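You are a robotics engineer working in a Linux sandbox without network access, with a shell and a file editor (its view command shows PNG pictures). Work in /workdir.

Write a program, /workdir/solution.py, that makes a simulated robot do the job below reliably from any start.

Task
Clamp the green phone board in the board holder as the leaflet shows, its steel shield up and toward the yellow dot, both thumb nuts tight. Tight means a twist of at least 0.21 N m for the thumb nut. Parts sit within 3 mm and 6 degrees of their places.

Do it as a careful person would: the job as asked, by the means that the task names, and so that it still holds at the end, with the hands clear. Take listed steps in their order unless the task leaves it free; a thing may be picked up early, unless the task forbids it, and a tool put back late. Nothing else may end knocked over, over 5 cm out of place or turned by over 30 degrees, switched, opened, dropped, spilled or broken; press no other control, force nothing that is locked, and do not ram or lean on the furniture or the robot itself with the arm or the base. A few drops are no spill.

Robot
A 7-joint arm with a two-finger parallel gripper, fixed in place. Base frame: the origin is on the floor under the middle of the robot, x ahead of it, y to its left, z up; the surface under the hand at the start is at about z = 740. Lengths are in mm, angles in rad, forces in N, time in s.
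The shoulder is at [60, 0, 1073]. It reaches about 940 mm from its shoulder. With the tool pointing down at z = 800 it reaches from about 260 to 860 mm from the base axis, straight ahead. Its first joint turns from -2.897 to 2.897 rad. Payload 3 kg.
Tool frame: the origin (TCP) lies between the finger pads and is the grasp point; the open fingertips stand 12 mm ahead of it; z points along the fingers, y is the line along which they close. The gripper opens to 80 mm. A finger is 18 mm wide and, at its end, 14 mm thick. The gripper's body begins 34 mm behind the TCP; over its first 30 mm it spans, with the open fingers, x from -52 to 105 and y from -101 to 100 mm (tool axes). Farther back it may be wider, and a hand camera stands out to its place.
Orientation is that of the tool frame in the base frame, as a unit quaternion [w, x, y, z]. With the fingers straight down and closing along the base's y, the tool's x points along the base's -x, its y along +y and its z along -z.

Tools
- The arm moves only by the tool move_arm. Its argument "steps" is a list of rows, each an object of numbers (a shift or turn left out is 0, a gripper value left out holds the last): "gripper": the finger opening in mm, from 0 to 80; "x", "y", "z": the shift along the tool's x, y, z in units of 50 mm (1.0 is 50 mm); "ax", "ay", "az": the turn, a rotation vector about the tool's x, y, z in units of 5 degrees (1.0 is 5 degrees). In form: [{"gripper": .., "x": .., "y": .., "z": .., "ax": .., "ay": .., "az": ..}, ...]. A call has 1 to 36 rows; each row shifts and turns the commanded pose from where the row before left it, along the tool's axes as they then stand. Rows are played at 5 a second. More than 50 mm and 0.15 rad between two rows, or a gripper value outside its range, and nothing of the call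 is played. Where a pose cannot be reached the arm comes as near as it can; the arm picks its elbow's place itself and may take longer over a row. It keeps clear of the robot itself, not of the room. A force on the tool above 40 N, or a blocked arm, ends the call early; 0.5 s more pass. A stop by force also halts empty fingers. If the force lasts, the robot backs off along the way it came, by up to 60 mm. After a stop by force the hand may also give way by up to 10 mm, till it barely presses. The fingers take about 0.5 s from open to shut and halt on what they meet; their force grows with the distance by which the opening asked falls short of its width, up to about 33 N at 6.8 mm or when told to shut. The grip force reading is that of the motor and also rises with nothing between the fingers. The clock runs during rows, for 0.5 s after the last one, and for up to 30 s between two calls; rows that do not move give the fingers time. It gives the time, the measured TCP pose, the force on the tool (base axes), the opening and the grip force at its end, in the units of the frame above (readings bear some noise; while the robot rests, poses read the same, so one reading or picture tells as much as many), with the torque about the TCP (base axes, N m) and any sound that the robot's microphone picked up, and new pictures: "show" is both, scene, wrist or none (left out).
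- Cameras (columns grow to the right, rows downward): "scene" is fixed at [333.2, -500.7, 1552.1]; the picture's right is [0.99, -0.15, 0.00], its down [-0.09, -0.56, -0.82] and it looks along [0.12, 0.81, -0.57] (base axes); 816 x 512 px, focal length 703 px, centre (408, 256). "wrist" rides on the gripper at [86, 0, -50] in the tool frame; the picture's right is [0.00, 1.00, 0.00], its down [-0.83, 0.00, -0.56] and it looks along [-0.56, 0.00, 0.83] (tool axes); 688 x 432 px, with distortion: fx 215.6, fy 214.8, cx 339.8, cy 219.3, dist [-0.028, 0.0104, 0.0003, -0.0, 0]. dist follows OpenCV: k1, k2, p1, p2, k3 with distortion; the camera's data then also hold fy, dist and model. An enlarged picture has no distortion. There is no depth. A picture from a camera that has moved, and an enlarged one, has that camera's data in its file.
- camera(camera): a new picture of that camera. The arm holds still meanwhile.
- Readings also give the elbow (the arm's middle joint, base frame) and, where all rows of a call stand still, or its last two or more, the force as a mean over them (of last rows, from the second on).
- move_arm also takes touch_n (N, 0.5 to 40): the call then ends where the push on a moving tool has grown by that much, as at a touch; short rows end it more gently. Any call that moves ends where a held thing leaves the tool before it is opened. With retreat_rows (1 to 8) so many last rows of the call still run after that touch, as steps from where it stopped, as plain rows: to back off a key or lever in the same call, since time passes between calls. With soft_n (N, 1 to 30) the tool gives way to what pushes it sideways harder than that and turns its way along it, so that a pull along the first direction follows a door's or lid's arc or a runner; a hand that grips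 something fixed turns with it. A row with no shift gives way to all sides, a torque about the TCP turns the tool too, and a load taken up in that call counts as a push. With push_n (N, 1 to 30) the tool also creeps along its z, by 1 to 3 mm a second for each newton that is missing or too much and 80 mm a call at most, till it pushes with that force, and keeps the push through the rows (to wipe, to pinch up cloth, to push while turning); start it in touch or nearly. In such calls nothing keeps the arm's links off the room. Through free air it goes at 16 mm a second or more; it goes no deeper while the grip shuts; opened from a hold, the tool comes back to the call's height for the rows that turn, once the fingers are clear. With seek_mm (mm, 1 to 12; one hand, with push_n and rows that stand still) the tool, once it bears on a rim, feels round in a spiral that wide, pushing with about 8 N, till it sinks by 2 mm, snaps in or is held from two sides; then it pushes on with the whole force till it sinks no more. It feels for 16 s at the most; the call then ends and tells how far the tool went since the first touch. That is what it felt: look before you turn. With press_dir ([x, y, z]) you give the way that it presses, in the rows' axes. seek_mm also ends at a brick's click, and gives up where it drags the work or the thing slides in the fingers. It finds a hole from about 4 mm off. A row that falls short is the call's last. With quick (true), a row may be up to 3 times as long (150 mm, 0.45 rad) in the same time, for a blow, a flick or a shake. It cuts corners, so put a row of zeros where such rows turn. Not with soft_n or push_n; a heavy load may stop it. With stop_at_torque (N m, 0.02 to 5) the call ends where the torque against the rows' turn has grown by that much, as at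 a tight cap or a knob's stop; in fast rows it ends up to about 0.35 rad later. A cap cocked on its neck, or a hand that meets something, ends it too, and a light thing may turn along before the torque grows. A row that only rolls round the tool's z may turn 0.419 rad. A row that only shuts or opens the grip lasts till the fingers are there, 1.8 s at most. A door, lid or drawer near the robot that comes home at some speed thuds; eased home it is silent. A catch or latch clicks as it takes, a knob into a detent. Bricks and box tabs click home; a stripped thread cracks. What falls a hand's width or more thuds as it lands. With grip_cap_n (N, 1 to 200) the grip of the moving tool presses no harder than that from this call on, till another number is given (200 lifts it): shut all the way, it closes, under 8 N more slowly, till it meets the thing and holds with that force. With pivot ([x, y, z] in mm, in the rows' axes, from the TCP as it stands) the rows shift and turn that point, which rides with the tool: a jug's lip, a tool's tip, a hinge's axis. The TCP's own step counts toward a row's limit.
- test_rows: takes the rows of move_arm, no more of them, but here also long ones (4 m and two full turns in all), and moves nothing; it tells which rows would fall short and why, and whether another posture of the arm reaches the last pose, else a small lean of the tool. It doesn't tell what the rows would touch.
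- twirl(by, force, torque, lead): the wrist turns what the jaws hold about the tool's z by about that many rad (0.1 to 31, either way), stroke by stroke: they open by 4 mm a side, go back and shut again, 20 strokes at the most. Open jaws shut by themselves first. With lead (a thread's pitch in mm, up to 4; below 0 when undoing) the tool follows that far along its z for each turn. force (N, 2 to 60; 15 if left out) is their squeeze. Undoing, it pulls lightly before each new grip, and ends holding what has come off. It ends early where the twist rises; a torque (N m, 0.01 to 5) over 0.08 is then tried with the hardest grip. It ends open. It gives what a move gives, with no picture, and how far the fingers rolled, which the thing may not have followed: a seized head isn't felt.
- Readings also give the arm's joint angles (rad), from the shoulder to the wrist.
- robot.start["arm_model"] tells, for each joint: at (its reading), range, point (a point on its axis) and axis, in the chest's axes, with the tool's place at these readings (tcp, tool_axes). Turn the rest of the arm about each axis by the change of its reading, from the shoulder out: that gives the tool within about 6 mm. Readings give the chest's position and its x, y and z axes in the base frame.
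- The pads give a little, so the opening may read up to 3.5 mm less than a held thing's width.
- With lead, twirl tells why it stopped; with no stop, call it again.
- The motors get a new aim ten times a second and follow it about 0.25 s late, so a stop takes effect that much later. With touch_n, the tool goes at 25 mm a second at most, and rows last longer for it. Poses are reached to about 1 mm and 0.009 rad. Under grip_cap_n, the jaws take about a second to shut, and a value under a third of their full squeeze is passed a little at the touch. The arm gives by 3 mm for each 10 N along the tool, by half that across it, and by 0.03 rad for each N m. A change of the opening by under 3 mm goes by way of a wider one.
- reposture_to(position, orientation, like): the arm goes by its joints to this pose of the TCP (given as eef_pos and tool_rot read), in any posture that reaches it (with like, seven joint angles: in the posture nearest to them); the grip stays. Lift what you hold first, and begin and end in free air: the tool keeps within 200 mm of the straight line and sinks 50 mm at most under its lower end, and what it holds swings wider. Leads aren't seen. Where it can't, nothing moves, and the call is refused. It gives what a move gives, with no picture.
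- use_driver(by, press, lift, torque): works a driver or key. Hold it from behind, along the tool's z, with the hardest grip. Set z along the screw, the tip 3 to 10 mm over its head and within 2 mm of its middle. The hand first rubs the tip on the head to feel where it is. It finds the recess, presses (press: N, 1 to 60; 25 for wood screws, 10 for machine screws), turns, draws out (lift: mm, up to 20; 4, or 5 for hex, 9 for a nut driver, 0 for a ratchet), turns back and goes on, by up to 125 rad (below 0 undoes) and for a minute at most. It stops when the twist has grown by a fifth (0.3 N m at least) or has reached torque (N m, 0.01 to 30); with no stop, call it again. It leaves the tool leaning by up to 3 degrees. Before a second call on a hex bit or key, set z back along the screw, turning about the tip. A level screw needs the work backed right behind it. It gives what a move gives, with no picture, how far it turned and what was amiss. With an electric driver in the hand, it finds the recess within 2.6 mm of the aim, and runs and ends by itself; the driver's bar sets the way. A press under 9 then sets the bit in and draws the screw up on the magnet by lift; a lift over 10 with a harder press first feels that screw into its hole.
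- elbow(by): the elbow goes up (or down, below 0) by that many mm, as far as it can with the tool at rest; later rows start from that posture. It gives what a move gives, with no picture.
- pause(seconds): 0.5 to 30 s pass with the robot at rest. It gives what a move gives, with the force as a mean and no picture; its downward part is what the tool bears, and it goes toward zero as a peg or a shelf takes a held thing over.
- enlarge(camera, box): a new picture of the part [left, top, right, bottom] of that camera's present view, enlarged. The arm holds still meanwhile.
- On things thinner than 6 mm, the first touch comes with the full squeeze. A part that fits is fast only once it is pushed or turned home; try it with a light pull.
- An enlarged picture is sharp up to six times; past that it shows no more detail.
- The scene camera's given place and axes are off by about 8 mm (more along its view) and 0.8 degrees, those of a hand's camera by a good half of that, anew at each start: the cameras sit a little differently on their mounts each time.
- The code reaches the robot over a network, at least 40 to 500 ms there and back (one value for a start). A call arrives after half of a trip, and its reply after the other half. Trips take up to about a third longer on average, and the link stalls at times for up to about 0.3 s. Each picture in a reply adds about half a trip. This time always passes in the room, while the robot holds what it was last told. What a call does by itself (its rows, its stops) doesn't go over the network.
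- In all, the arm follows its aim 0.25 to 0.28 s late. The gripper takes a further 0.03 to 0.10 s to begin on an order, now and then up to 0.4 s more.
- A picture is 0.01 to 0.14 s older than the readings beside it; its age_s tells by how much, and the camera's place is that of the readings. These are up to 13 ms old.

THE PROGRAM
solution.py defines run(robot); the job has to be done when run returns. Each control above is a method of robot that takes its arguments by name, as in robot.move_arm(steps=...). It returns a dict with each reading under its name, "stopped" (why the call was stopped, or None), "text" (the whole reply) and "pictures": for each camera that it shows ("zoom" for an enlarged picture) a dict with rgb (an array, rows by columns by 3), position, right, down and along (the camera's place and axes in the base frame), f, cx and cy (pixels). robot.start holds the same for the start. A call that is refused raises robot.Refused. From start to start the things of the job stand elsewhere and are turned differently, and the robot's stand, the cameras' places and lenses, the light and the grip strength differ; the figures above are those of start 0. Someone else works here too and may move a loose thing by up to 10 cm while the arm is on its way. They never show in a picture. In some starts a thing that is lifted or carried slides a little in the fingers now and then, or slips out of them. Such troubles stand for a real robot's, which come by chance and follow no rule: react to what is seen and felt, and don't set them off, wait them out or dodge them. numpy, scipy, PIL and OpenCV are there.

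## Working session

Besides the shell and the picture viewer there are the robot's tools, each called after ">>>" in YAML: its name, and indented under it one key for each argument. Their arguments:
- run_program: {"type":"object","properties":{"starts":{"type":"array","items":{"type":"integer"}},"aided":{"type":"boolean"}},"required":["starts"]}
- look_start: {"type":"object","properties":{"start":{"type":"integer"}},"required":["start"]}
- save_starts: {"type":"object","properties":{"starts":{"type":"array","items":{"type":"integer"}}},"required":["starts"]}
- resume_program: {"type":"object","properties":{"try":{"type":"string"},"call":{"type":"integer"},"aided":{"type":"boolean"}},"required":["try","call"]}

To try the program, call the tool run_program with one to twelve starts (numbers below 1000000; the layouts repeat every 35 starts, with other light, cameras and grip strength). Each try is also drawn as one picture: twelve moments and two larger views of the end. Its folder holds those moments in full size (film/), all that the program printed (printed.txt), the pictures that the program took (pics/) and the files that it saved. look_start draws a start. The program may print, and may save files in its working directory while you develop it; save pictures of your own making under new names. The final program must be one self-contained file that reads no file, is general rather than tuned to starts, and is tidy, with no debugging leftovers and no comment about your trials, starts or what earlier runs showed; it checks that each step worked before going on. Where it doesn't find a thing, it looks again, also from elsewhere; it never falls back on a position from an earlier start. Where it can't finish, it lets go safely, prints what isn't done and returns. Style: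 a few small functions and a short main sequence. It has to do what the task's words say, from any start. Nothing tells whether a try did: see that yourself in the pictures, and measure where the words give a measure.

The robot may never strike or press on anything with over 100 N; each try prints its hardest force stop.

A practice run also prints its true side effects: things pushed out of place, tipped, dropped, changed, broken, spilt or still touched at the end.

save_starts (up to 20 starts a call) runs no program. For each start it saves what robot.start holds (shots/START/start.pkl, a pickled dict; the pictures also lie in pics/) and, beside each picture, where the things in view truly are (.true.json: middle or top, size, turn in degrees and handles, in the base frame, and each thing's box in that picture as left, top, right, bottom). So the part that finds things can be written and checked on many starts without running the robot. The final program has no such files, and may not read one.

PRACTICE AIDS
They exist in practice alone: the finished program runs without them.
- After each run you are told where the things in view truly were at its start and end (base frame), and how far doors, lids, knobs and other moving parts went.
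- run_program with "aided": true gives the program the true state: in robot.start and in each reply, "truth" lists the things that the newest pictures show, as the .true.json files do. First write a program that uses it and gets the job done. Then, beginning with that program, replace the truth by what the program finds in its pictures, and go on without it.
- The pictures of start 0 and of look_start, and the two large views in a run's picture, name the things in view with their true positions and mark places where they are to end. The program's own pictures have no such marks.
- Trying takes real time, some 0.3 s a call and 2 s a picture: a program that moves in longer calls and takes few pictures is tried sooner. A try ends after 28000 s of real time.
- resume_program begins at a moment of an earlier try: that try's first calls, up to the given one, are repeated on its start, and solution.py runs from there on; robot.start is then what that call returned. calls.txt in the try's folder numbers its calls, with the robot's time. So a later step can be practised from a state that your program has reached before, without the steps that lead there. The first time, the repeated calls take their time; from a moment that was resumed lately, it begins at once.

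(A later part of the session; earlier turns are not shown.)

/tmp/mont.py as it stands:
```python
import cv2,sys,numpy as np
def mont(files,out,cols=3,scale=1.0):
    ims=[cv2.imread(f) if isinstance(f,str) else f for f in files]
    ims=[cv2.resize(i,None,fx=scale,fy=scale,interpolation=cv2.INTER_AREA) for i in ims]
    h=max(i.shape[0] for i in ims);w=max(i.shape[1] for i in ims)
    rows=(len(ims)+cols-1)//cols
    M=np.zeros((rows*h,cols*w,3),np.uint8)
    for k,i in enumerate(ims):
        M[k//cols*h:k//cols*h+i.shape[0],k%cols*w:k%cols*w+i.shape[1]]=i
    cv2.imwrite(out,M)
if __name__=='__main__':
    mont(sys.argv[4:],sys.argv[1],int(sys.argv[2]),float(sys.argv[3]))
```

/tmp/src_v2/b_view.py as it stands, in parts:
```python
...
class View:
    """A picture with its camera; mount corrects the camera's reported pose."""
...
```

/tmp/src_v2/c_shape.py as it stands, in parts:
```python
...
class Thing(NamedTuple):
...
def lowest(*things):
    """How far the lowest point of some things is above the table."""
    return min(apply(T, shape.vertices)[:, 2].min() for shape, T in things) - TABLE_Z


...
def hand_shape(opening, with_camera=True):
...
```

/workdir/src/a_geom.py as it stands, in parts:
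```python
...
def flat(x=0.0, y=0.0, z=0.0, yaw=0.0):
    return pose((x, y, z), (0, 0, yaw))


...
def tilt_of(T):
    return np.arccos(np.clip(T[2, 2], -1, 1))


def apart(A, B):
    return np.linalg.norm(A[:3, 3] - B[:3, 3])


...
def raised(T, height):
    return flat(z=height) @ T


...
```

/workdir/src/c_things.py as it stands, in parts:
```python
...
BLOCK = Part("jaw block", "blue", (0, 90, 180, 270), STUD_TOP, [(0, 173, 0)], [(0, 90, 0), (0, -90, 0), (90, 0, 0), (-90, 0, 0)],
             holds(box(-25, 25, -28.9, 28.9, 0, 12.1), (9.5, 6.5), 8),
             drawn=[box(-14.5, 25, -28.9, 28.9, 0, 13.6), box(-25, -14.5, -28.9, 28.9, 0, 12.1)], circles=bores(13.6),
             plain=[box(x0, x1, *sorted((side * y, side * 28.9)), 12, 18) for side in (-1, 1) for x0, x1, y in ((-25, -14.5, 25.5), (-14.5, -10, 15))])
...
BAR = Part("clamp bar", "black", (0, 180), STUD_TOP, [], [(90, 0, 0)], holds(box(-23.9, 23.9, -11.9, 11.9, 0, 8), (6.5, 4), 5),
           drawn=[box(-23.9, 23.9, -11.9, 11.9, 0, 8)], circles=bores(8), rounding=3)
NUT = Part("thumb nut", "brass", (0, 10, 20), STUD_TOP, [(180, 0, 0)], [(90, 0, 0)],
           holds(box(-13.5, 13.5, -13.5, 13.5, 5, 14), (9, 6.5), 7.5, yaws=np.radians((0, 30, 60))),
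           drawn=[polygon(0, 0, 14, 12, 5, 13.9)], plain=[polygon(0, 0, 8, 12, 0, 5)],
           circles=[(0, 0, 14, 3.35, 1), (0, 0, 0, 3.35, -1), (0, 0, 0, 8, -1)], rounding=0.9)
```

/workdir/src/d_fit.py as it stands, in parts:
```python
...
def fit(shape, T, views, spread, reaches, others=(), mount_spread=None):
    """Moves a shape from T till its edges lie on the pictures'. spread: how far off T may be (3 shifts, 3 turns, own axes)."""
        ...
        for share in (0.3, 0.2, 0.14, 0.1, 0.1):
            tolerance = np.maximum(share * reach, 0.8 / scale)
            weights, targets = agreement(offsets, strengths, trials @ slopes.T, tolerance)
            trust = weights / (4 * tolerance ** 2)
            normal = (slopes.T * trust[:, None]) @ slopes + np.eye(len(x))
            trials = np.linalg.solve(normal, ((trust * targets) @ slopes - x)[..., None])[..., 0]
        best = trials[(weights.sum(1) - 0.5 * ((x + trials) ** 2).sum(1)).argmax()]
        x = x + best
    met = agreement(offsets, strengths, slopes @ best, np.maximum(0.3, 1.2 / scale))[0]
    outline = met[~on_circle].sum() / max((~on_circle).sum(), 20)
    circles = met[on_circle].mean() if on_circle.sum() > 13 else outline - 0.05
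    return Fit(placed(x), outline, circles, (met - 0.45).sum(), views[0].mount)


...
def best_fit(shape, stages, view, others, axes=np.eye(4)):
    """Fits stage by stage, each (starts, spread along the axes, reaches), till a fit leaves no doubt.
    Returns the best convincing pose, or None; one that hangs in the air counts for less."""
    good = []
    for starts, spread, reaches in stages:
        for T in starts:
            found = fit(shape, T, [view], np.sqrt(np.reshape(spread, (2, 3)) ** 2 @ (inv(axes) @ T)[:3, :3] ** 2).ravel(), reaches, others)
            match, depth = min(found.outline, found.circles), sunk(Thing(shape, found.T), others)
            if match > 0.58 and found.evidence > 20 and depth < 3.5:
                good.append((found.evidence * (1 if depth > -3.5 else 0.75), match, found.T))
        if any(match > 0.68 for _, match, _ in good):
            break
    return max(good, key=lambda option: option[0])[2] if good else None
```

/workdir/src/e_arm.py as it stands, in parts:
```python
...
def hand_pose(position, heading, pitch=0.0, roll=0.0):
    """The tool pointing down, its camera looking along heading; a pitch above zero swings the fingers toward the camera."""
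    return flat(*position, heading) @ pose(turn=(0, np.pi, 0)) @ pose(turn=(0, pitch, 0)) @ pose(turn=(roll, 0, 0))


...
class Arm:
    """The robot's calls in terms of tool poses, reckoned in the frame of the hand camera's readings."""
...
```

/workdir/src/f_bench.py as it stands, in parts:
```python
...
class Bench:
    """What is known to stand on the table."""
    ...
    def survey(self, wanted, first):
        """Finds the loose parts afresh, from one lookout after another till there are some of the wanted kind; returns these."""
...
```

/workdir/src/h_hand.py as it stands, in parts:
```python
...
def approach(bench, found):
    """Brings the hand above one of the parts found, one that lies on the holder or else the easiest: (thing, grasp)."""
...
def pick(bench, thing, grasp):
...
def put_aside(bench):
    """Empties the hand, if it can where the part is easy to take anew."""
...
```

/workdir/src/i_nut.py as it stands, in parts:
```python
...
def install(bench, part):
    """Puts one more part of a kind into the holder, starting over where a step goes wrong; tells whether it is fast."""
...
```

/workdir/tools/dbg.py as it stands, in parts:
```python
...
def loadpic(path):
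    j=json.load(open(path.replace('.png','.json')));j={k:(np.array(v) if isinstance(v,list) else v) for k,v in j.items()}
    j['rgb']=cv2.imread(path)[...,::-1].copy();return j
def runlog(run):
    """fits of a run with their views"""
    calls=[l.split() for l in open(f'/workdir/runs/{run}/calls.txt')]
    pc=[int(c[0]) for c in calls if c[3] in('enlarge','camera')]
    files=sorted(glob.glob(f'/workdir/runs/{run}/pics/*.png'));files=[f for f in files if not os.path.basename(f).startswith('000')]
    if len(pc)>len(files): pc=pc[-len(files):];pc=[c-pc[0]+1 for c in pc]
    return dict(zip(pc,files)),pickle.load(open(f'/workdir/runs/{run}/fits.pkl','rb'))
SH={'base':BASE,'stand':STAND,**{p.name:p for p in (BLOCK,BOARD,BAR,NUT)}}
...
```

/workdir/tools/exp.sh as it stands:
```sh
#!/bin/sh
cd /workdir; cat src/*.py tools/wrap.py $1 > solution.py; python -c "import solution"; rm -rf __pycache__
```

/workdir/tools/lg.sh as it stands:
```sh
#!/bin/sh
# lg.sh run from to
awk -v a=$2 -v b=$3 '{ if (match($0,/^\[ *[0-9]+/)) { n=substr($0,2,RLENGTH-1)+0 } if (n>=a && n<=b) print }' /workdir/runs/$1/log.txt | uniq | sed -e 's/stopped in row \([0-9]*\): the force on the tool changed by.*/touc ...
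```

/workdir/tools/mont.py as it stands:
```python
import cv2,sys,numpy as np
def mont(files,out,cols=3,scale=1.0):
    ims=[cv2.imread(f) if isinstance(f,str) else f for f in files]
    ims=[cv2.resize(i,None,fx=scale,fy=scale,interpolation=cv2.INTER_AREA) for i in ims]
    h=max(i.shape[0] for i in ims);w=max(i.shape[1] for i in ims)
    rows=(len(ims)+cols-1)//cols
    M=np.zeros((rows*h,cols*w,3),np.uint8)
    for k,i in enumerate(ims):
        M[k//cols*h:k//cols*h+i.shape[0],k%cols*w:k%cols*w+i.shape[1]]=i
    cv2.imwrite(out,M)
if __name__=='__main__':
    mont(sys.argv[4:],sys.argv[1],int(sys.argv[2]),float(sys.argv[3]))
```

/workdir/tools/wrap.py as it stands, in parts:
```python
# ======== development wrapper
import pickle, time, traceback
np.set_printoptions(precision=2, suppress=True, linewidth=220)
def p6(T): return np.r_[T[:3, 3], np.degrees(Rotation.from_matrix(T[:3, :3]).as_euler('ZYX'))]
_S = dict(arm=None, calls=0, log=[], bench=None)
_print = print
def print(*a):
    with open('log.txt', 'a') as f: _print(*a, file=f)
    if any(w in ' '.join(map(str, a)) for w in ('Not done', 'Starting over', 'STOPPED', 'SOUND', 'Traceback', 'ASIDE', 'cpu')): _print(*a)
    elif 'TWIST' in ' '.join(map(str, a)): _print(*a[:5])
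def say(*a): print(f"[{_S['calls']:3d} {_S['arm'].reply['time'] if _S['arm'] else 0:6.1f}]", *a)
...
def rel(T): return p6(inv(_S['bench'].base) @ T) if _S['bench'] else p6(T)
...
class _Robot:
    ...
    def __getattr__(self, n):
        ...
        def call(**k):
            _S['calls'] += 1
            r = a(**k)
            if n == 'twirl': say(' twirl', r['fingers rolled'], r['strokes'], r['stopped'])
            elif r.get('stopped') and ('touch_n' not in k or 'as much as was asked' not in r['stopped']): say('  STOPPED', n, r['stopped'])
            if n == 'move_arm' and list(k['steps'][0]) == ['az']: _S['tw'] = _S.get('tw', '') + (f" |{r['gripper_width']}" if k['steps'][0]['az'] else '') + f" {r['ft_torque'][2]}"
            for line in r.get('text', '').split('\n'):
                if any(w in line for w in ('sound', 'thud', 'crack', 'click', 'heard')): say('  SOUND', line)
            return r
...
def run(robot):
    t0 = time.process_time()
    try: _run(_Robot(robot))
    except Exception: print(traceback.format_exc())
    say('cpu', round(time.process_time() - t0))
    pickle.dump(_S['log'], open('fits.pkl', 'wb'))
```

```bash
cd /workdir && cat > tools/sub.py <<'E'
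def sub(p,*pairs):
    p='/workdir/'+p;s=open(p).read()
    for a,b in pairs:
        assert s.count(a)==1,(p,a,s.count(a))
        s=s.replace(a,b)
    open(p,'w').write(s)
E
python - <<'E'
exec(open('/workdir/tools/sub.py').read())
sub('src/d_fit.py',("np.maximum(0.3, 1.2 / scale))[0]","np.maximum(0.3 + 0.2 * on_circle, 1.2 / scale))[0]"),
("if any(match > 0.68 for _, match, _ in good):","if any(match > 0.68 and tilt_of(T) < 2 for _, match, T in good):"),
("till a fit leaves no doubt.\n    Returns the best convincing pose, or None; one that hangs in the air counts for less.","till a fit that is not upside down leaves\n    no doubt. Returns the best convincing pose, or None; one that hangs in the air counts for less."))
E
cat > tools/t4.py <<'E'
exec(open('/workdir/tools/dbg.py').read())
from collections import defaultdict
def refit(run,sel):
    files,log=runlog(run);out=[]
    for e in log:
        if sel(e):
            v=View(loadpic(files[e['call']]),e['r'][-1],e['opening']);f=fit(SH[e['name']],e['T'],[v],e['spread'],e['reaches'])
            out.append((e['call'],*e['r'][1:4],*f[1:4]))
    return np.array(out)
print(refit('016_start18',lambda e:e['call'] in(25,34))[:6])
for run in ('014_start1','014_start19','014_start18'):
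    R=refit(run,lambda e:e['name'] in('clamp bar','jaw block','thumb nut') and e['r'][1]>.6 and e['r'][2]<.58 and e['r'][3]>20)
    print(run,len(R),np.percentile(R[:,2],[50,90,100]),np.percentile(R[:,5],[50,90,100]), sorted(set(R[R[:,5]>.58,0])))
E
OMP_NUM_THREADS=1 OPENBLAS_NUM_THREADS=1 python tools/t4.py
```

```text
[[ 25.     0.71   0.68  38.53   0.64   0.79  36.5 ]
 [ 25.     0.76   0.66  43.4    0.68   0.79  41.9 ]
 [ 34.     0.74   0.57  34.55   0.74   0.71  38.57]
 [ 34.     0.25   0.2  -28.39   0.25   0.25 -27.1 ]
 [ 34.     0.35   0.24 -16.35   0.35   0.31 -14.41]
 [ 34.     0.35   0.29 -15.87   0.35   0.35 -14.11]]
014_start1 31 [0.21 0.33 0.52] [0.37 0.39 0.52] []
014_start19 76 [0.18 0.29 0.5 ] [0.16 0.33 0.52] []
014_start18 233 [0.31 0.51 0.58] [0.35 0.94 0.96] [np.float64(111.0), np.float64(171.0), np.float64(350.0), np.float64(357.0), np.float64(365.0), np.float64(373.0), np.float64(380.0), np.float64(387.0), np.float64(392.0), np.float64(399.0), np.float64(404.0), np.float64(411.0), np.float64(418.0)]
```

```bash
cd /workdir && cat > tools/e5.py <<'E'

def upset(bench, part, want):
    g = globals(); old = g['set_down'], g['open_seats'], g['check_hold']
    def set_down_(grasp):
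        options = []
        for pitch in np.arange(-0.4, 1.45, 0.05):
            hand = Thing(hand_shape(grasp.opening), hand_pose((0, 0, 0), 0, pitch))
            load = Thing(grasp.part, hand.T @ grasp.in_hand)
            options.append((abs(want - tilt_of(load.T)) + 0.1 * (lowest(load) - lowest(load, hand)), raised(load.T, -lowest(load, hand))))
        return min(options, key=lambda option: option[0])
    g['set_down'], g['open_seats'] = set_down_, lambda b, p: []
    for k in range(4):
        try:
            found = bench.survey(part, 0)
            t = max(found, key=lambda t: tilt_of(t.T) - 0.0001 * apart(t.T, bench.base @ flat(0, -100)))
            if abs(tilt_of(t.T) - want) < 0.3: break
            thing, grasp = approach(bench, [t]); pick(bench, thing, grasp)
        except Trouble as e: print('upset trouble', e)
        try: put_aside(bench)
        except Trouble as e: print('upset trouble', e)
    _print('UPSET', part.name, rel(t.T).round())
    say('UPSET', part.name, rel(t.T).round())
    g['set_down'], g['open_seats'] = old[:2]
def main(robot):
    arm = Arm(robot); bench = Bench(arm)
    globals()['tighten'] = lambda b, n: True
    for part, want in ((BLOCK, np.pi), (BAR, np.pi / 2), (NUT, np.pi)):
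        upset(bench, part, want)
        try:
            install(bench, part); install(bench, part)
        except Trouble as e: print('Not done', e)
_run = main
E
sed -i "s/if any(w in ' '.join(map(str, a)) for w in ('Not done', 'Starting over', 'STOPPED', 'SOUND', 'Traceback', 'ASIDE', 'cpu')): _print(\*a)/if any(w in ' '.join(map(str, a)) for w in ('Not done', 'Starting over', 'STOPPED', 'SOUND', 'Traceback', 'cpu')) and 'did not get to its pose (stopped' not in str(a) and 'taken anew' not in str(a): _print(' '.join(map(str, a))[:130 if 'Traceb' not in str(a) else 2000])/" tools/wrap.py && tools/exp.sh tools/e5.py && (OMP_NUM_THREADS=1 OPENBLAS_NUM_THREADS=1 timeout 500 python tools/reco.py 014_start18 014_start7 014_start15 014_start9 014_start16 014_start2)
```

```text
114 cases
014_start18 24 phone board old [54, -192, -6, -3, 0, 180] new [39, -187, -3, -3, 0, 23] 1.1s
014_start18 27 thumb nut old [-156, -175, -12, 60, 0, 0] new [-156, -175, -13, 62, -3, 2] 0.7s
014_start18 52 phone board old [54, -192, -6, -3, 0, 180] new [39, -187, -3, -3, 0, 23] 1.1s
014_start18 55 thumb nut old [-156, -175, -12, 61, 0, 0] new [-156, -175, -12, 61, -4, 2] 0.7s
014_start18 108 phone board old [37, -190, -7, 177, 1, 179] new [40, -187, -3, -3, 0, 22] 0.8s
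014_start18 350 thumb nut old [-137, -135, 0, 44, 13, 5] new [-138, -134, 1, 43, -1, -179] 4.6s
014_start18 357 thumb nut old None new [-137, -134, 2, 44, 0, -179] 4.4s
014_start18 358 thumb nut old [37, -8, 0, 67, -2, -19] new None 3.9s
014_start18 366 thumb nut old [32, -5, 0, 55, -6, 17] new None 3.4s
014_start7 105 phone board old [6, -150, -7, -180, 0, 180] new [6, -150, 0, 0, 0, 1] 0.5s
014_start9 24 phone board old [10, -146, -7, 6, 0, -180] new [10, -146, 0, 6, 0, 1] 0.5s
014_start9 38 phone board old [10, -146, -7, 6, 0, -180] new [10, -146, 0, 6, 0, 1] 0.5s
014_start16 24 phone board old [10, -182, -8, 24, -1, 179] new [8, -180, -1, 25, -6, 14] 0.5s
014_start2 24 phone board old [-3, -167, -4, 177, 0, 178] new [-3, -167, 0, -3, 0, 1] 0.5s
014_start2 38 phone board old [-2, -168, -5, 177, 1, 179] new [-3, -167, 0, -3, 0, 1] 0.7s
```

>>> run_program:
  starts: [2,6,14,17]

```text
start 2: the program ran to its end; ended at 5425 s after 1424 calls; force stops 1, the hardest at 41 N; side effects: none; picture: runs/017_start2/film.png
truly, at the start (base frame, mm): jaw block middle [593.0, 645.0, 749.0], turned 57.0 degrees; clamp bar middle [555.0, 342.0, 744.0], turned 70.0 degrees; jaw block middle [734.0, 332.0, 749.0], turned -47.0 degrees; clamp bar middle [587.0, 261.0, 744.0], turned -47.0 degrees; green phone board middle [474.0, 407.0, 755.0], turned -48.0 degrees; thumb nut middle [548.0, 484.0, 747.0], turned 28.0 degrees; thumb nut middle [693.0, 391.0, 747.0], turned 174.0 degrees
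truly, at the end (base frame, mm): jaw block middle [545.0, 572.0, 761.0], turned 135.0 degrees; clamp bar middle [391.0, 521.0, 764.0], turned 163.0 degrees; jaw block middle [644.0, 473.0, 761.0], turned -45.0 degrees; clamp bar middle [414.0, 595.0, 764.0], turned 166.0 degrees; green phone board middle [478.0, 404.0, 755.0], turned -45.0 degrees; thumb nut middle [645.0, 472.0, 787.0], turned -120.0 degrees; thumb nut middle [543.0, 574.0, 787.0], turned -8.0 degrees; board holder leaflet middle [829.0, 672.0, 873.0], turned -41.0 degrees
UPSET jaw block [-146. -110.  -12.  -45.    0.    0.]
UPSET clamp bar [-133. -142.   26.  172.   89.  -37.]
Starting over: the clamp bar is not seen where it should be
Starting over: the clamp bar is not seen where it should be
Starting over: the arm did not get to its pose (None)
Starting over: the clamp bar is not seen where it should be
Starting over: the clamp bar is not seen where it should be
Starting over: the clamp bar is not seen where it should be
Starting over: the clamp bar is not seen where it should be
Starting over: the clamp bar is not seen where it should be
Starting over: the clamp bar is not seen where it should be
Starting over: the clamp bar is not seen where it should be
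Starting over: the clamp bar is not seen where it should be
Starting over: the clamp bar is not seen where it should be
Not done a clamp bar is not in its place
[1358 5316.1]   STOPPED move_arm stopped in row 26: the force on the tool passed its limit at 41 N (the readings are from after th
UPSET thumb nut [164. -24. -12.  52.  -0.  -0.]
[1424 5424.9] cpu 4296

start 6: the program ran to its end; ended at 6424 s after 2016 calls; force stops 0; side effects: bc nut1 is still touched; picture: runs/017_start6/film.png
truly, at the start (base frame, mm): jaw block middle [624.0, 559.0, 749.0], turned 75.0 degrees; clamp bar middle [454.0, 437.0, 744.0], turned -33.0 degrees; jaw block middle [784.0, 310.0, 749.0], turned -145.0 degrees; clamp bar middle [668.0, 257.0, 744.0], turned -76.0 degrees; green phone board middle [557.0, 314.0, 755.0], turned -64.0 degrees; thumb nut middle [521.0, 560.0, 747.0], turned 163.0 degrees; thumb nut middle [790.0, 219.0, 747.0], turned 174.0 degrees
truly, at the end (base frame, mm): clamp bar middle [600.0, 179.0, 744.0], turned -37.0 degrees; jaw block middle [580.0, 466.0, 761.0], turned 135.0 degrees; clamp bar middle [427.0, 410.0, 764.0], turned 56.0 degrees; green phone board middle [557.0, 314.0, 755.0], turned -64.0 degrees; thumb nut middle [578.0, 468.0, 787.0], turned -6.0 degrees; thumb nut middle [710.0, 241.0, 754.0], turned -2.0 degrees; board holder leaflet middle [830.0, 595.0, 873.0], turned -40.0 degrees
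[ 67  130.7]   STOPPED move_arm stopped in row 8: the held thing left the tool; the commanded pose is now the measured one
UPSET jaw block [ 206. -147.   12.  -56.   90.  114.]
[376 1270.8]   STOPPED move_arm stopped in row 7: the held thing left the tool; the commanded pose is now the measured one
Starting over: the jaw block did not come along
UPSET clamp bar [ -34. -138.  -12.  -90.   -1.   12.]
Starting over: the clamp bar is not seen where it should be
Starting over: the clamp bar is not seen where it should be
Starting over: the clamp bar is not seen where it should be
Starting over: the clamp bar is not seen where it should be
Starting over: the clamp bar is not seen where it should be
Starting over: the clamp bar is not seen where it should be
Starting over: the clamp bar is not seen where it should be
Starting over: the clamp bar is not seen where it should be
Starting over: the clamp bar is not seen where it should be
Starting over: the clamp bar is not seen where it should be
Starting over: the clamp bar is not seen where it should be
solution.py:1074: UserWarning: Gimbal lock detected. Setting third angle to zero since it is not possible to uniquely determine all angles.
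  if after: after(r, *a, **k)
Starting over: the clamp bar is not seen where it should be
Not done a clamp bar is not in its place
UPSET thumb nut [ 149. -115.   -8.   42.  -11.  -10.]
Starting over: the thumb nut did not come along
Starting over: the thumb nut did not come along
Starting over: the thumb nut did not come along
Starting over: the thumb nut did not come along
Starting over: the thumb nut did not come along
Starting over: the thumb nut did not come along
Starting over: the thumb nut did not come along
Starting over: the thumb nut did not come along
Starting over: the thumb nut is not seen where it should be
Starting over: the thumb nut did not come along
Starting over: the thumb nut did not come along
Starting over: the thumb nut did not come along
Starting over: the thumb nut did not come along
Not done a thumb nut is not in its place
[2016 6423.6] cpu 4505

start 14: the program ran to its end; ended at 5506 s after 1588 calls; force stops 0; side effects: none; picture: runs/017_start14/film.png
truly, at the start (base frame, mm): jaw block middle [504.0, 529.0, 749.0], turned 16.0 degrees; clamp bar middle [646.0, 253.0, 744.0], turned -30.0 degrees; jaw block middle [747.0, 302.0, 749.0], turned 50.0 degrees; clamp bar middle [593.0, 182.0, 744.0], turned -25.0 degrees; green phone board middle [530.0, 328.0, 755.0], turned -40.0 degrees; thumb nut middle [405.0, 373.0, 747.0], turned -139.0 degrees; thumb nut middle [575.0, 375.0, 747.0], turned 3.0 degrees
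truly, at the end (base frame, mm): jaw block middle [679.0, 367.0, 761.0], turned -45.0 degrees; clamp bar middle [641.0, 194.0, 764.0], turned 142.0 degrees; jaw block middle [580.0, 467.0, 761.0], turned 135.0 degrees; clamp bar middle [485.0, 462.0, 744.0], turned 126.0 degrees; green phone board middle [530.0, 328.0, 755.0], turned -40.0 degrees; thumb nut middle [680.0, 366.0, 787.0], turned 173.0 degrees; thumb nut middle [579.0, 468.0, 787.0], turned 60.0 degrees; board holder leaflet middle [848.0, 586.0, 873.0], turned -39.0 degrees
UPSET jaw block [-168.  -50.   13.  105.   90.  -71.]
Starting over: the jaw block is not seen where it should be
Starting over: the jaw block is not seen where it should be
Starting over: the jaw block is not seen where it should be
Starting over: the jaw block is not seen where it should be
Starting over: the jaw block is not seen where it should be
Starting over: the jaw block has shifted in the fingers
Starting over: the jaw block has shifted in the fingers
[398 1244.0]   STOPPED move_arm stopped in row 12: the held thing left the tool; the commanded pose is now the measured one
[444 1366.8]   STOPPED move_arm stopped in row 8: the held thing left the tool; the commanded pose is now the measured one
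[533 1597.1]   STOPPED move_arm stopped in row 7: the held thing left the tool; the commanded pose is now the measured one
Starting over: the jaw block did not come along
UPSET clamp bar [-403. -197.    1.    3.  -10.   75.]
Starting over: the clamp bar is not seen where it should be
Starting over: the clamp bar is not seen where it should be
Starting over: the clamp bar is not seen where it should be
Starting over: the clamp bar is not seen where it should be
Starting over: the clamp bar is not seen where it should be
Starting over: the clamp bar is not seen where it should be
Starting over: the clamp bar is not seen where it should be
Starting over: the clamp bar is not seen where it should be
Starting over: the clamp bar is not seen where it should be
Starting over: the clamp bar is not seen where it should be
Starting over: the clamp bar is not seen where it should be
Starting over: the clamp bar is not seen where it should be
Not done a clamp bar is not in its place
[1457 5204.4]   STOPPED move_arm stopped in row 8: the held thing left the tool; the commanded pose is now the measured one
UPSET thumb nut [-142. -234.   -1.   47.   -1. -179.]
[1493 5291.3]   STOPPED move_arm stopped in row 7: the held thing left the tool; the commanded pose is now the measured one
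Starting over: the thumb nut did not come along
[1588 5506.1] cpu 4081

start 17: the program ran to its end; ended at 5946 s after 2014 calls; force stops 1, the hardest at 40 N; side effects: none; picture: runs/017_start17/film.png
truly, at the start (base frame, mm): jaw block middle [352.0, 589.0, 749.0], turned 144.0 degrees; clamp bar middle [597.0, 466.0, 744.0], turned -129.0 degrees; jaw block middle [629.0, 344.0, 749.0], turned 167.0 degrees; clamp bar middle [444.0, 511.0, 744.0], turned -134.0 degrees; green phone board middle [385.0, 420.0, 754.0], turned -44.0 degrees; thumb nut middle [232.0, 582.0, 747.0], turned 142.0 degrees; thumb nut middle [649.0, 589.0, 747.0], turned 68.0 degrees
truly, at the end (base frame, mm): jaw block middle [438.0, 608.0, 761.0], turned 135.0 degrees; clamp bar middle [332.0, 602.0, 764.0], turned 155.0 degrees; jaw block middle [537.0, 509.0, 761.0], turned -45.0 degrees; clamp bar middle [538.0, 509.0, 770.0], turned -45.0 degrees; green phone board middle [384.0, 416.0, 754.0], turned -43.0 degrees; thumb nut middle [539.0, 508.0, 787.0], turned 89.0 degrees; thumb nut middle [437.0, 610.0, 787.0], turned 87.0 degrees; board holder leaflet middle [668.0, 772.0, 873.0], turned -43.0 degrees
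UPSET jaw block [ 252.  -52.  -12. -148.    0.   -0.]
UPSET clamp bar [ -42. -249.   29.   72.  -61.   60.]
Starting over: the clamp bar is not seen where it should be
Starting over: the clamp bar is not seen where it should be
solution.py:1074: UserWarning: Gimbal lock detected. Setting third angle to zero since it is not possible to uniquely determine all angles.
  if after: after(r, *a, **k)
Starting over: the clamp bar is not seen where it should be
Starting over: the clamp bar is not seen where it should be
Starting over: the clamp bar is not seen where it should be
Starting over: the clamp bar is not seen where it should be
Starting over: the clamp bar is not seen where it should be
Starting over: the clamp bar is not seen where it should be
Starting over: the clamp bar is not seen where it should be
Starting over: the clamp bar is not seen where it should be
Starting over: the clamp bar is not seen where it should be
Starting over: the clamp bar did not come along
Starting over: the clamp bar is not seen where it should be
Starting over: the clamp bar is not seen where it should be
Starting over: the clamp bar is not seen where it should be
Starting over: the clamp bar is not seen where it should be
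[1243 3464.0]   STOPPED move_arm stopped in row 1: the force on the tool passed its limit at 40 N (the readings are from after the
Starting over: the clamp bar did not come along
Starting over: the clamp bar is not seen where it should be
Starting over: the clamp bar is not seen where it should be
Starting over: the clamp bar is not seen where it should be
Starting over: the clamp bar is not seen where it should be
Not done a clamp bar is not in its place
UPSET thumb nut [ 138. -123.    1.  136.   -7.   90.]
Starting over: the thumb nut did not come along
Starting over: the thumb nut did not come along
Starting over: the thumb nut did not come along
Starting over: the thumb nut did not come along
Starting over: the arm did not get to its pose (None)
[1865 5541.2]   STOPPED move_arm stopped in row 2: the held thing left the tool; the commanded pose is now the measured one
Starting over: the thumb nut did not come along
Starting over: the thumb nut did not come along
Starting over: the thumb nut did not come along
[2014 5945.6] cpu 4305
```

```bash
cd /workdir && tools/lg.sh 017_start2 17 215 190 | grep -v -E "settle|feel 14|feel 4 " | sed -e "s/stand \[.*//" | cut -c1-190 | head -80
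```

```text
[ 17 30.6] base [594.83 522.72 752 -44.79 -0 0 ] mount [ 3.47 5.07 -0.66 0.07 -0.37 0.25] leaflet [ 0 175 -12 3.44 0 -24.06]
[ 28 34.5] survey jaw block [('block', 234, -36, -12, -2), ('block', -86, 86, -12, 102), ('board', -3, -167, 0, -3), ('p bar', 101, -156, -12, 115), ('p bar', 181, -191, -12, -2), ('b nut', 
[ 28 34.5] grasp jaw block 335.5 (([ 11.33, -0 , 17.6 , -0 , -35.52, 180 ]), 70)
[ 31 52.8] inspect [-85.77 86.05 -12 101.74 -0 0 ] moved [ 0.18 -0.55 -0 -0.14 -0 0 ] q=0.79/0.98
[ 31 52.8] grasp jaw block 335.5 (([ 11.33, -0 , 17.6 , -0 , -35.52, 180 ]), 70)
[ 39 64.0] hold [ 11.38 0.1 16.9 0.04 -36.62 -180 ] change [-0.05 -0.11 0.53 -0.18 0.92 -0.11] q=0.92/0.96 w 58.1
[ 39 64.0] ASIDE [179.92 59.54 -0.07]
[ 40 71.0] LET GO q=0.92/0.96 [-84.95 85.06 13.95 101.63 0.89 -0.19] 58.1 43.9 [-152.11 -81.03 27.87 0.24 23.09 179.76]
[ 41 73.2] feel 2.5 off [-1.1 1.1 6.14] F [-0.2, -0.3, 0.6] [-0.01, -0.02, 0.0] touch 7
[ 54 83.6] survey jaw block [('block', 234, -36, -12, -2), ('block', -185, -83, -12, 0), ('board', -3, -167, 0, -3), ('p bar', 180, -191, -12, -2), ('p bar', 101, -156, -12, 115), ('b nut', 
[ 54 83.6] grasp jaw block 243.1 (([ -0 , -20.9 , 17.08, -90 , 21.77, 180 ]), 62)
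[ 56 101.8] inspect [-185.47 -81.82 -12 0.51 -0 0 ] moved [-0.46 1.2 0 0.08 0 0 ] q=0.80/0.97
[ 56 101.8] grasp jaw block 243.1 (([ -0 , -20.9 , 17.08, -90 , 21.77, 180 ]), 62)
[ 64 117.6] hold [ 0.04 -20.24 15 -89.49 21.61 -179.62] change [-0.94 0.07 0.85 -0.34 0.25 -0.01] q=0.79/0.99 w 49.8
[ 64 117.6] ASIDE [ -90.27 -0.44 -101.82]
[ 65 125.4] LET GO q=0.79/0.99 [-186.29 -82.9 14.39 0.2 0.19 0.01] 49.8 43.6 [-136.51 -164.92 58.88 -0.88 -80.18 -178.9 ]
[ 66 127.5] feel 2.5 off [-0.1 -1.4 0.78] F [0.7, 0.4, 0.6] [-0.06, 0.04, 0.01] touch 6
[ 80 141.6] survey jaw block [('block', 234, -36, -12, -2), ('block', -83, -165, -12, 90), ('board', 2, -166, 0, -1), ('p bar', 180, -191, -12, -2), ('p bar', 101, -156, -12, 115), ('b nut',
[ 80 141.6] grasp jaw block 243.5 (([ 0 , 20.9 , 17.08, 90 , 21.77, 180 ]), 62)
[ 82 162.4] inspect [ -82.44 -164.46 -12 89.53 0 -0 ] moved [ 0.19 -0.11 0 -0.03 0 -0 ] q=0.78/0.98
[ 82 162.4] grasp jaw block 243.5 (([ 0 , 20.9 , 17.08, 90 , 21.77, 180 ]), 62)
[ 92 180.0] hold [ -0.14 20.7 16.69 89.6 21.66 179.95] change [-0.31 0.18 0.52 0.26 0.17 0.14] q=0.81/0.98 w 49.9
[ 92 180.0] ASIDE [ 89.97 -0.39 101.88]
[ 94 192.0] LET GO q=0.81/0.98 [ -82.52 -165.11 12.25 89.92 0.17 0.15] 49.9 43.7 [-186.62 -149.23 56.9 46.41 -80.18 178.78]
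[ 95 193.8] feel 2.5 off [0.2 0 0.7] F [0.1, 0.4, 0.1] [0.03, 0.02, -0.02] None
[108 206.1] survey jaw block [('block', 234, -36, -12, -2), ('block', -146, -110, -12, -45), ('board', 2, -166, 0, 0), ('p bar', 101, -156, -12, 115), ('p bar', 181, -191, -12, -2), ('b nut'
[108 206.1] grasp jaw block 243.3 (([ 0 , -20.9 , 17.08, -90 , 21.77, 180 ]), 62)
[110 229.3] inspect [-146.19 -109.21 -12 -45.49 -0 0 ] moved [-0.81 0.59 0 -0.03 -0 0 ] q=0.80/0.98
[110 229.3] grasp jaw block 243.3 (([ -0 , -20.9 , 17.08, -90 , 21.77, 180 ]), 62)
[119 246.7] hold [ 0.15 -20.11 17.09 -90.09 22.26 179.56] change [ 0.12 -0.07 0.38 0.01 -0.14 -0 ] q=0.78/0.98 w 49.7
[119 246.7] ASIDE [ -89.59 0.01 -102.47]
[121 256.5] LET GO q=0.78/0.98 [-146.82 -108.49 11.89 -45.39 -0.14 -0.05] 49.7 43.7 [ 239.13 -135.91 57.1 0.49 -80.13 179.13]
[122 258.7] feel 2.5 off [-0.6 2.2 -0.15] F [0.2, -0.5, 0.3] [-0.02, 0.0, 0.01] touch 6
[125 262.6] UPSET jaw block [-146 -110 -12 -45 0 0.]
[137 274.2] survey jaw block [('block', 234, -36, -12, -2), ('block', 295, -134, -12, 90), ('board', 2, -167, 0, 0), ('p bar', 181, -191, -12, -2), ('p bar', 101, -156, -12, 115), ('b nut', 
[137 274.2] grasp jaw block 2.3 (([ 0 , -0 , 14.6, -90 , 0 , 180 ]), 62)
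[137 274.2] grasp jaw block 2.2 (([ -0 , 0 , 14.6, 180 , 0 , 180 ]), 70)
[139 285.0] inspect [ 293.93 -134.68 -12 90.14 -0 -0 ] moved [-0.62 1.23 0 0.11 -0 0 ] q=0.88/0.98
[139 285.0] grasp jaw block 2.2 (([ -0 , 0 , 14.6, 180 , 0 , 180 ]), 70)
[147 295.7] hold [ -0.17 -0.11 14.85 -179.79 -0.03 -179.99] change [ 0.09 0.19 0.6 -0.03 0.08 0.05] q=0.78/0.99 w 57.9
[149 302.1] hold [ -1.1 -0.11 21.43 179.94 3.71 179.92] change [-0.47 -0.03 -6.6 0.27 3.74 -0.08] q=0.78/0.98 w 57.9
[152 307.4] feel 5 off [-0.02 0.17 1.4 ] F [-2.1, 0.3, 2.4] [-0.01, -0.05, -0.04] None
[155 310.1] inspect [ -69.86 0.06 -0.01 -179.92 0.15 0 ] moved [-0.28 0.07 0.09 0.16 0.14 0.04] q=0.83/0.78
[155 310.1] SEATED jaw block True [ -69.86 0.06 -0.01 -179.92 0.15 0 ] q=0.83/0.78
[165 317.8] survey jaw block [('block', 234, -36, -12, -2), ('board', 2, -167, 0, 0), ('p bar', 180, -191, -12, -2), ('p bar', 101, -156, -12, 115), ('b nut', 164, -24, -12, 54), ('b nut', -
[165 317.8] grasp jaw block 2.3 (([ 0 , 0 , 14.6, -90 , 0 , 180 ]), 62)
[167 327.4] inspect [233.44 -36.61 -12 -1.61 0 0 ] moved [-0.94 -0.73 0 0 0 0 ] q=0.81/0.99
[167 327.4] grasp jaw block 2.3 (([ -0 , -0 , 14.6, -90 , 0 , 180 ]), 62)
[176 339.3] hold [ 0.25 0.47 15.05 -90.07 -0.01 -179.84] change [-0.53 -0.03 0.18 0.04 -0.01 -0.19] q=0.77/0.99 w 49.5
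[178 343.4] hold [ 0.23 0.5 15.08 -90.1 -0.38 -179.74] change [ 0 0.07 -0.03 0.03 0.09 0.38] q=0.75/0.98 w 49.5
[183 351.4] feel 5 off [-0.51 0.14 1.79] F [-0.7, -0.2, 2.6] [-0.12, 0.02, 0.0] None
[186 354.1] inspect [69.94 -0.18 0.03 0.36 0.01 0.22] moved [ 0.45 0.02 -0.26 0.09 -0.18 -0.01] q=0.77/0.72
[186 354.1] SEATED jaw block True [69.94 -0.18 0.03 0.36 0.01 0.22] q=0.77/0.72
[194 358.9] survey clamp bar [('board', 2, -166, 0, 0), ('p bar', 101, -155, -12, 115), ('p bar', 181, -191, -12, -2), ('b nut', 164, -24, -12, 53), ('b nut', -5, -60, -12, 58)] 
[194 358.9] grasp clamp bar 80.2 (([-18.9 , -0 , 15.62, 180 , 17.19, 180 ]), 36)
[196 378.0] inspect [ 99.88 -155.84 -12 114.94 -0 -0 ] moved [ 0.11 1.1 0 0.03 0 -0 ] q=0.96/0.99
[196 378.0] grasp clamp bar 80.2 (([ -18.9 , -0 , 15.62, -180 , 17.19, -180 ]), 36)
[206 396.6] hold [-19.95 -0.02 15.68 179.16 16.88 179.66] change [ 0.55 -0.06 0.09 0.44 -0.1 -0.12] q=0.97/0.96 w 23.0
[206 396.6] ASIDE [151.59 88.44 151.27]
[207 404.2] LET GO q=0.97/0.96 [ 100.21 -154.44 13.38 115.4 -0.1 -0.2 ] 23.0 44.5 [-153.01 -150.52 51.13 28.19 -74.38 -179.83]
[208 406.1] feel 2.5 off [-1 1.3 0.35] F [-0.8, -0.4, -0.4] [0.02, -0.02, 0.03] None
```

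View /workdir/runs/017_start2/film.png

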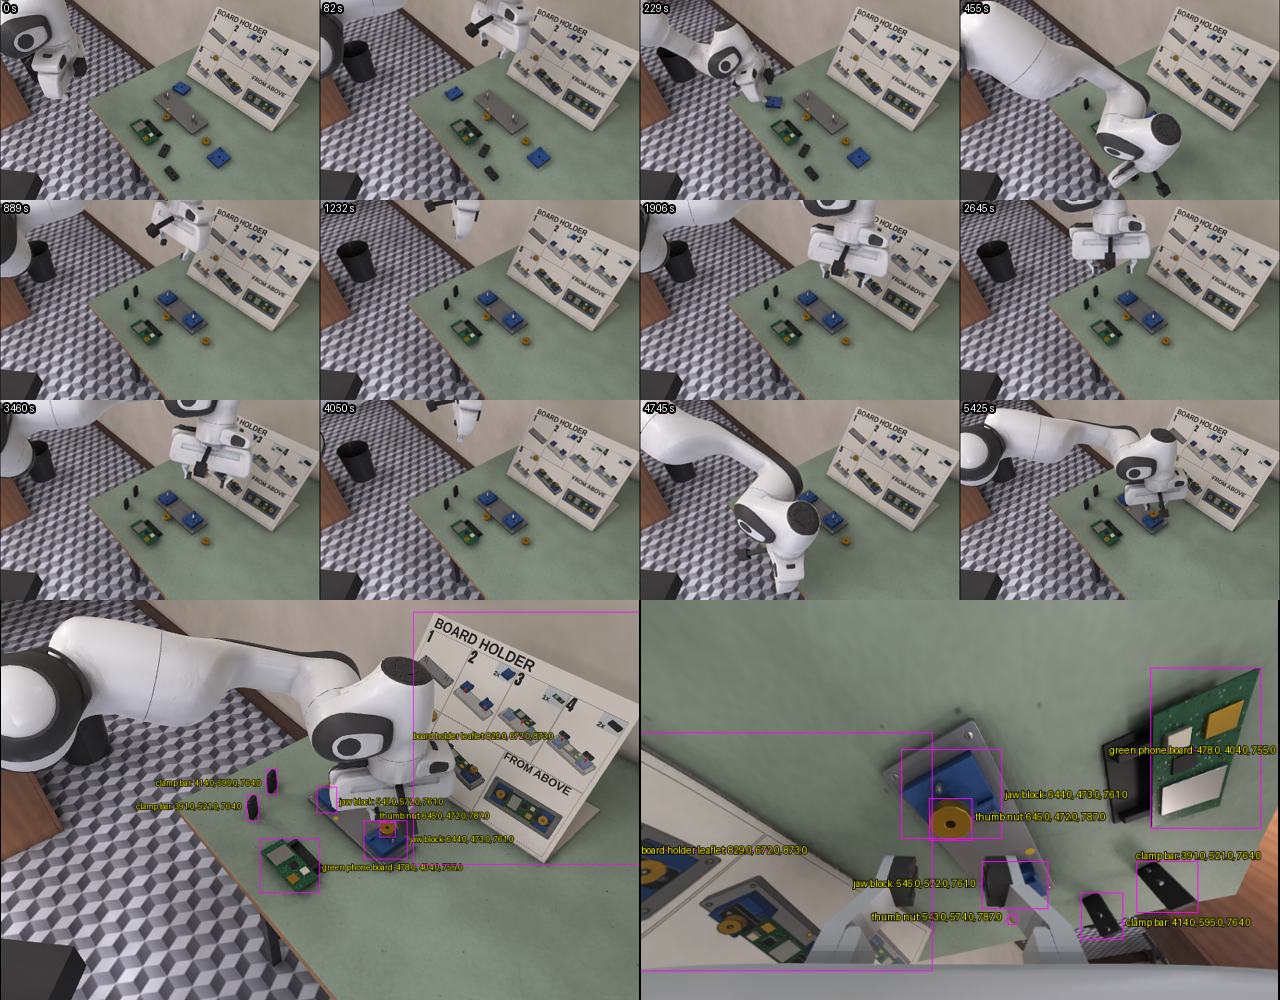

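```bash
cd /workdir && python - <<'E'
exec(open('/workdir/tools/sub.py').read())
sub('tools/wrap.py',("            _S['calls'] += 1\n","            _S['calls'] += 1\n            if time.process_time() - _S['t0'] > 420: raise KeyboardInterrupt\n"),
("    t0 = time.process_time()\n","    t0 = _S['t0'] = time.process_time()\n"),
("    except Exception: print(traceback.format_exc())\n","    except Exception: print(traceback.format_exc())\n    except KeyboardInterrupt: print('Not done: dev cpu cap')\n"),
("import pickle, time, traceback\n","import pickle, time, traceback, warnings\nwarnings.simplefilter('ignore')\n"))
E
grep -n "UPSET" runs/017_start6/log.txt runs/017_start17/log.txt | cut -c1-120; f(){ tools/lg.sh $1 $2 $3 200 | grep -v -E "settle" | sed -e "s/stand \[.*//" -e "s/('p bar[^)]*),//g" -e "s/('board[^)]*),//g"; }; n=$(grep "UPSET thumb" runs/017_start6/log.txt | cut -c2-5 | tr -d ' '); f 017_start6 $((n-10)) $((n+90)) | head -40; echo; n=$(grep "UPSET thumb" runs/017_start17/log.txt | cut -c2-5| tr -d ' '); f 017_start17 $((n)) $((n+400)) | grep -v survey| head -70
```

```text
runs/017_start6/log.txt:54:[162  502.2] UPSET jaw block [ 206. -147.   12.  -56.   90.  114.]
runs/017_start6/log.txt:193:[624 1932.4] UPSET clamp bar [ -34. -138.  -12.  -90.   -1.   12.]
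runs/017_start6/log.txt:286:[1123 3468.0] UPSET thumb nut [ 149. -115.   -8.   42.  -11.  -10.]
runs/017_start17/log.txt:50:[123  271.7] UPSET jaw block [ 252.  -52.  -12. -148.    0.   -0.]
runs/017_start17/log.txt:123:[408  884.9] UPSET clamp bar [ -42. -249.   29.   72.  -61.   60.]
runs/017_start17/log.txt:325:[1511 4306.4] UPSET thumb nut [ 138. -123.    1.  136.   -7.   90.]
[1120 3415.9] survey thumb nut [   ('b nut', 149, -115, -8, 42, -11, -10)] 
[1120 3415.9] grasp thumb nut 280.8 (([ 6 , -3.7 , 21.44, 150 , -71.62, 180 ]), 39)
upset trouble the thumb nut is not seen where it should be
[1123 3468.0] UPSET thumb nut [ 149 -115 -8 42 -11 -10.]
[1188 3625.3] survey thumb nut [  ('b nut', 138, -118, 1, 97, -50, 90), ('b nut', 104, -186, 2, 115, -7, 90)] 
[1188 3625.3] grasp thumb nut 7.8 (([ 9.31, 16.13, 9.5 , -120 , -72.81, -180 ]), 39)
[1190 3718.6] inspect [ 102.5 -186.85 1.36 114.29 -8.29 90.23] moved [-0.54 -0.66 -1.48 0.82 -0.42 0.21] q=0.79/0.97
[1190 3718.6] grasp thumb nut 7.8 (([ 9.31, 16.13, 9.5 , -120 , -72.81, -180 ]), 39)
[1196 3728.1] feel 4 off [0.78 1.1 0.08] F [-0.2, -0.3, 0.7] [0.01, 0.01, 0.04] None
Starting over: the thumb nut did not come along
[1198 3731.0] LET GO q=0.79/0.97 [ 102.5 -186.85 1.36 114.29 -8.29 90.23] 0.0 31.7 [ 108.3 -176.86 18.81 17.55 16.22 157.41]
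[1212 3739.9] survey thumb nut [  ('b nut', 59, -216, -7, 45, 1, 5)] 
[1212 3739.9] grasp thumb nut 0.2 (([ -0., -0., 17., -90., 0., 180.]), 39)

[1511 4306.4] UPSET thumb nut [ 138 -123 1 136 -7 90.]
[1511 4306.4] LET GO q=0.83/0.97 [ 137.41 -122.73 0.34 135.46 -7.28 89.71] 0.2 32.0 [ 146.58 -118.77 68.18 -137.28 22.04 172.45]
[1569 4469.6] grasp thumb nut 8.2 (([ 0 , 18.62, 9.5 , -90 , -72.81, -180 ]), 39)
[1571 4574.6] inspect [ 136.39 -122.11 0.75 136.21 -7.73 90.09] moved [ 0.28 0.53 -1.2 0.25 -0.6 -0.01] q=0.84/0.95
[1571 4574.6] grasp thumb nut 8.2 (([ 0 , 18.62, 9.5 , -90 , -72.81, -180 ]), 39)
[1577 4583.1] feel 4 off [ 0.49 -0.12 -0.21] F [0.3, 0.3, -0.5] [-0.06, -0.02, 0.01] None
Starting over: the thumb nut did not come along
[1578 4584.4] LET GO q=0.84/0.95 [ 136.39 -122.11 0.75 136.21 -7.73 90.09] 0.1 32.0 [ 145.72 -115.64 23.88 48.45 17.06 -171.81]
[1637 4753.9] grasp thumb nut 8.2 (([ -0 , 18.62, 9.5 , -90 , -72.81, -180 ]), 39)
[1639 4869.8] inspect [ 124.91 -121.5 0.19 128.4 -9.71 90.02] moved [-0.06 -1.12 -1.41 0.3 -1.11 0.18] q=0.83/0.96
[1639 4869.8] grasp thumb nut 8.2 (([ 0 , 18.62, 9.5 , -90 , -72.81, -180 ]), 39)
[1645 4878.1] feel 4 off [-0.72 -0.11 0.52] F [-0.2, 0.1, 0.4] [0.0, 0.0, -0.03] None
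Starting over: the thumb nut did not come along
[1647 4880.5] LET GO q=0.83/0.96 [ 124.91 -121.5 0.19 128.4 -9.71 90.02] 19.5 41.5 [ 135.15 -117.37 22.06 41.24 16.75 -169.28]
[1648 4881.5] feel 2.5 off [-0.3 0.2 15.28] F [-0.2, 1.1, 0.0] [0.05, -0.03, -0.02] touch 2
[1662 4892.5] grasp thumb nut 293.5 (([ -2.96, 5.15, -2.44, 120 , -21.77, 0 ]), 39)
[1664 4957.7] inspect [ 100.49 -120.94 1.56 48.04 0.07 -179.33] moved [ 0.41 -0.78 -0.94 -0.43 -1.19 -0.68] q=0.83/0.97
[1664 4957.7] grasp thumb nut 290.9 (([ -0 , 5.99, -1.17, 90 , -21.77, 0 ]), 39)
[1666 4969.9] inspect [ 100.25 -121.53 1.95 47.45 -0.07 -179.32] moved [-0.61 0.21 -0.39 0.59 0.15 0.02] q=0.86/0.97
[1666 4969.9] grasp thumb nut 290.1 (([ 0 , 6 , -0.79, 90 , -21.77, 0 ]), 39)
[1670 4983.8] feel 4 off [0.01 0.48 0.3 ] F [0.0, -0.3, 0.1] [0.0, -0.02, 0.02] None
[1672 4987.0] feel 14 off [-0.2 0.8 -0.1] F [-0.3, 0.8, 0.0] [-0.03, -0.03, -0.04] None
[1673 4987.0] hold [ 0.6 4.89 -0.43 90.48 -22.18 -0.38] change [-0.39 0.84 -0.2 -0.22 0.01 -0.59] q=0.85/0.93 w 26.8
Starting over: the thumb nut has to be taken anew
[1673 4987.0] ASIDE [-89.57 0.23 106.25]
[1674 4992.4] LET GO q=0.85/0.93 [ 100.11 -121.94 26.78 47.68 -0.01 -179.92] 26.8 41.2 [ 152.81 -150.69 30.5 -45.11 -51.64 179.82]
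[1675 4994.4] feel 2.5 off [-0.6 1.1 2.04] F [0.0, 0.3, 0.2] [0.02, 0.0, 0.02] touch 6
[1689 5002.9] grasp thumb nut 0.1 (([ -0., -0., 17., -90., 0., 180.]), 39)
[1691 5044.1] inspect [ 144.16 -135.39 -12 62.77 -0 -0 ] moved [-0.35 0.13 0 -0.51 -0 -0 ] q=0.85/0.97
[1691 5044.1] grasp thumb nut 0.1 (([ 0., 0., 17., -90., 0., 180.]), 39)
[1696 5051.2] feel 4 off [-0.06 -0.33 -0.57] F [0.9, -0.5, 0.1] [0.0, -0.01, 0.0] None
Starting over: the thumb nut did not come along
[1697 5052.4] LET GO q=0.85/0.97 [ 144.16 -135.39 -12 62.77 -0 -0 ] 0.0 32.2 [ 144.28 -135.59 4.33 -27.13 -0.07 179.91]
[1709 5059.8] grasp thumb nut 0.1 (([ -0., -0., 17., -90., 0., 180.]), 39)
[1711 5096.4] inspect [ 131.04 -191.22 -12 63.4 0 -0 ] moved [-1.49 1.13 -0 -1.32 0 -0 ] q=0.85/0.97
[1711 5096.4] grasp thumb nut 0.1 (([ -0., -0., 17., -90., 0., 180.]), 39)
[1717 5104.7] feel 4 off [-0.14 0.16 0.21] F [0.6, 0.2, -0.3] [-0.01, 0.01, -0.01] None
[1719 5107.9] feel 14 off [0.8 0.5 0.6] F [-1.7, -0.1, -0.3] [-0.01, 0.02, 0.01] None
[1720 5107.9] hold [ 0.49 -0.24 17.11 -89.54 -0.97 179.96] change [-1.7 0.67 -0.2 -0.67 -0.1 0.87] q=0.70/0.95 w 25.3
[1722 5112.9] hold [ 0.47 -0.15 17.09 -85.93 0.05 -179.45] change [-0.15 -0.36 0.03 -3.61 0.52 -1.05] q=0.77/0.98 w 25.3
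[1726 5118.3] feel 5 off [-0.39 0.19 6.91] F [-0.6, 0.1, 0.4] [0.0, 0.03, -0.04] touch 5
[1729 5120.9] inspect [-71.98 -0.24 27.47 57.23 -0.08 -0.29] moved [ 0.01 -0.44 0.36 -2.81 0.28 -0.38] q=0.86/0.97
[1729 5120.9] SEATED thumb nut True [-71.98 -0.24 27.47 57.23 -0.08 -0.29] q=0.86/0.97
[1792 5296.5] grasp thumb nut 8.2 (([ 9.31, 16.13, 9.5 , -120 , -72.81, -180 ]), 39)
[1794 5342.7] inspect [-129.14 -198.11 0.96 143.14 -7.8 90.73] moved [-1.08 2.72 0.99 0.29 0.06 0.83] q=0.83/0.91
[1794 5342.7] grasp thumb nut 8.2 (([ 9.31, 16.13, 9.5 , -120 , -72.81, -180 ]), 39)
[1800 5351.0] feel 4 off [-0.48 0.46 -1.06] F [0.7, 0.4, 0.0] [-0.02, 0.03, 0.01] None
Starting over: the thumb nut did not come along
[1802 5353.6] LET GO q=0.83/0.91 [-129.14 -198.11 0.96 143.14 -7.8 90.73] 0.1 31.5 [-129.06 -183.44 24.33 46.98 16.39 157.09]
Starting over: the arm did not get to its pose (None)
[1803 5355.0] LET GO q=0.83/0.91 [-129.14 -198.11 0.96 143.14 -7.8 90.73] 0.1 31.5 [-128.01 -186.91 78.23 46.83 16.47 156.96]
[1857 5482.3] grasp thumb nut 8.2 (([ 9.31, 16.13, 9.5 , -120 , -72.81, -180 ]), 39)
[1859 5534.1] inspect [-132.12 -201.67 1.62 133.19 -7.73 90.61] moved [-0.71 2.92 1.41 1.97 -0.49 0.36] q=0.84/0.94
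[1859 5534.1] grasp thumb nut 10.1 (([ 9.49, 16.44, 9.5 , -120 , -68.23, -180 ]), 39)
[1863 5540.0] feel 4 off [ 0.73 0.31 -0.45] F [-1.0, -0.1, -0.2] [-0.01, 0.0, 0.02] None
[1865 5541.2] STOPPED move_arm stopped in row 2: the held thing left the tool; the commanded pose is now the measured one
Starting over: the thumb nut did not come along
[1866 5543.5] LET GO q=0.84/0.94 [-132.12 -201.67 1.62 133.19 -7.73 90.61] 0.2 31.8 [-130.76 -186.87 26.44 34.63 20.46 156.99]
```

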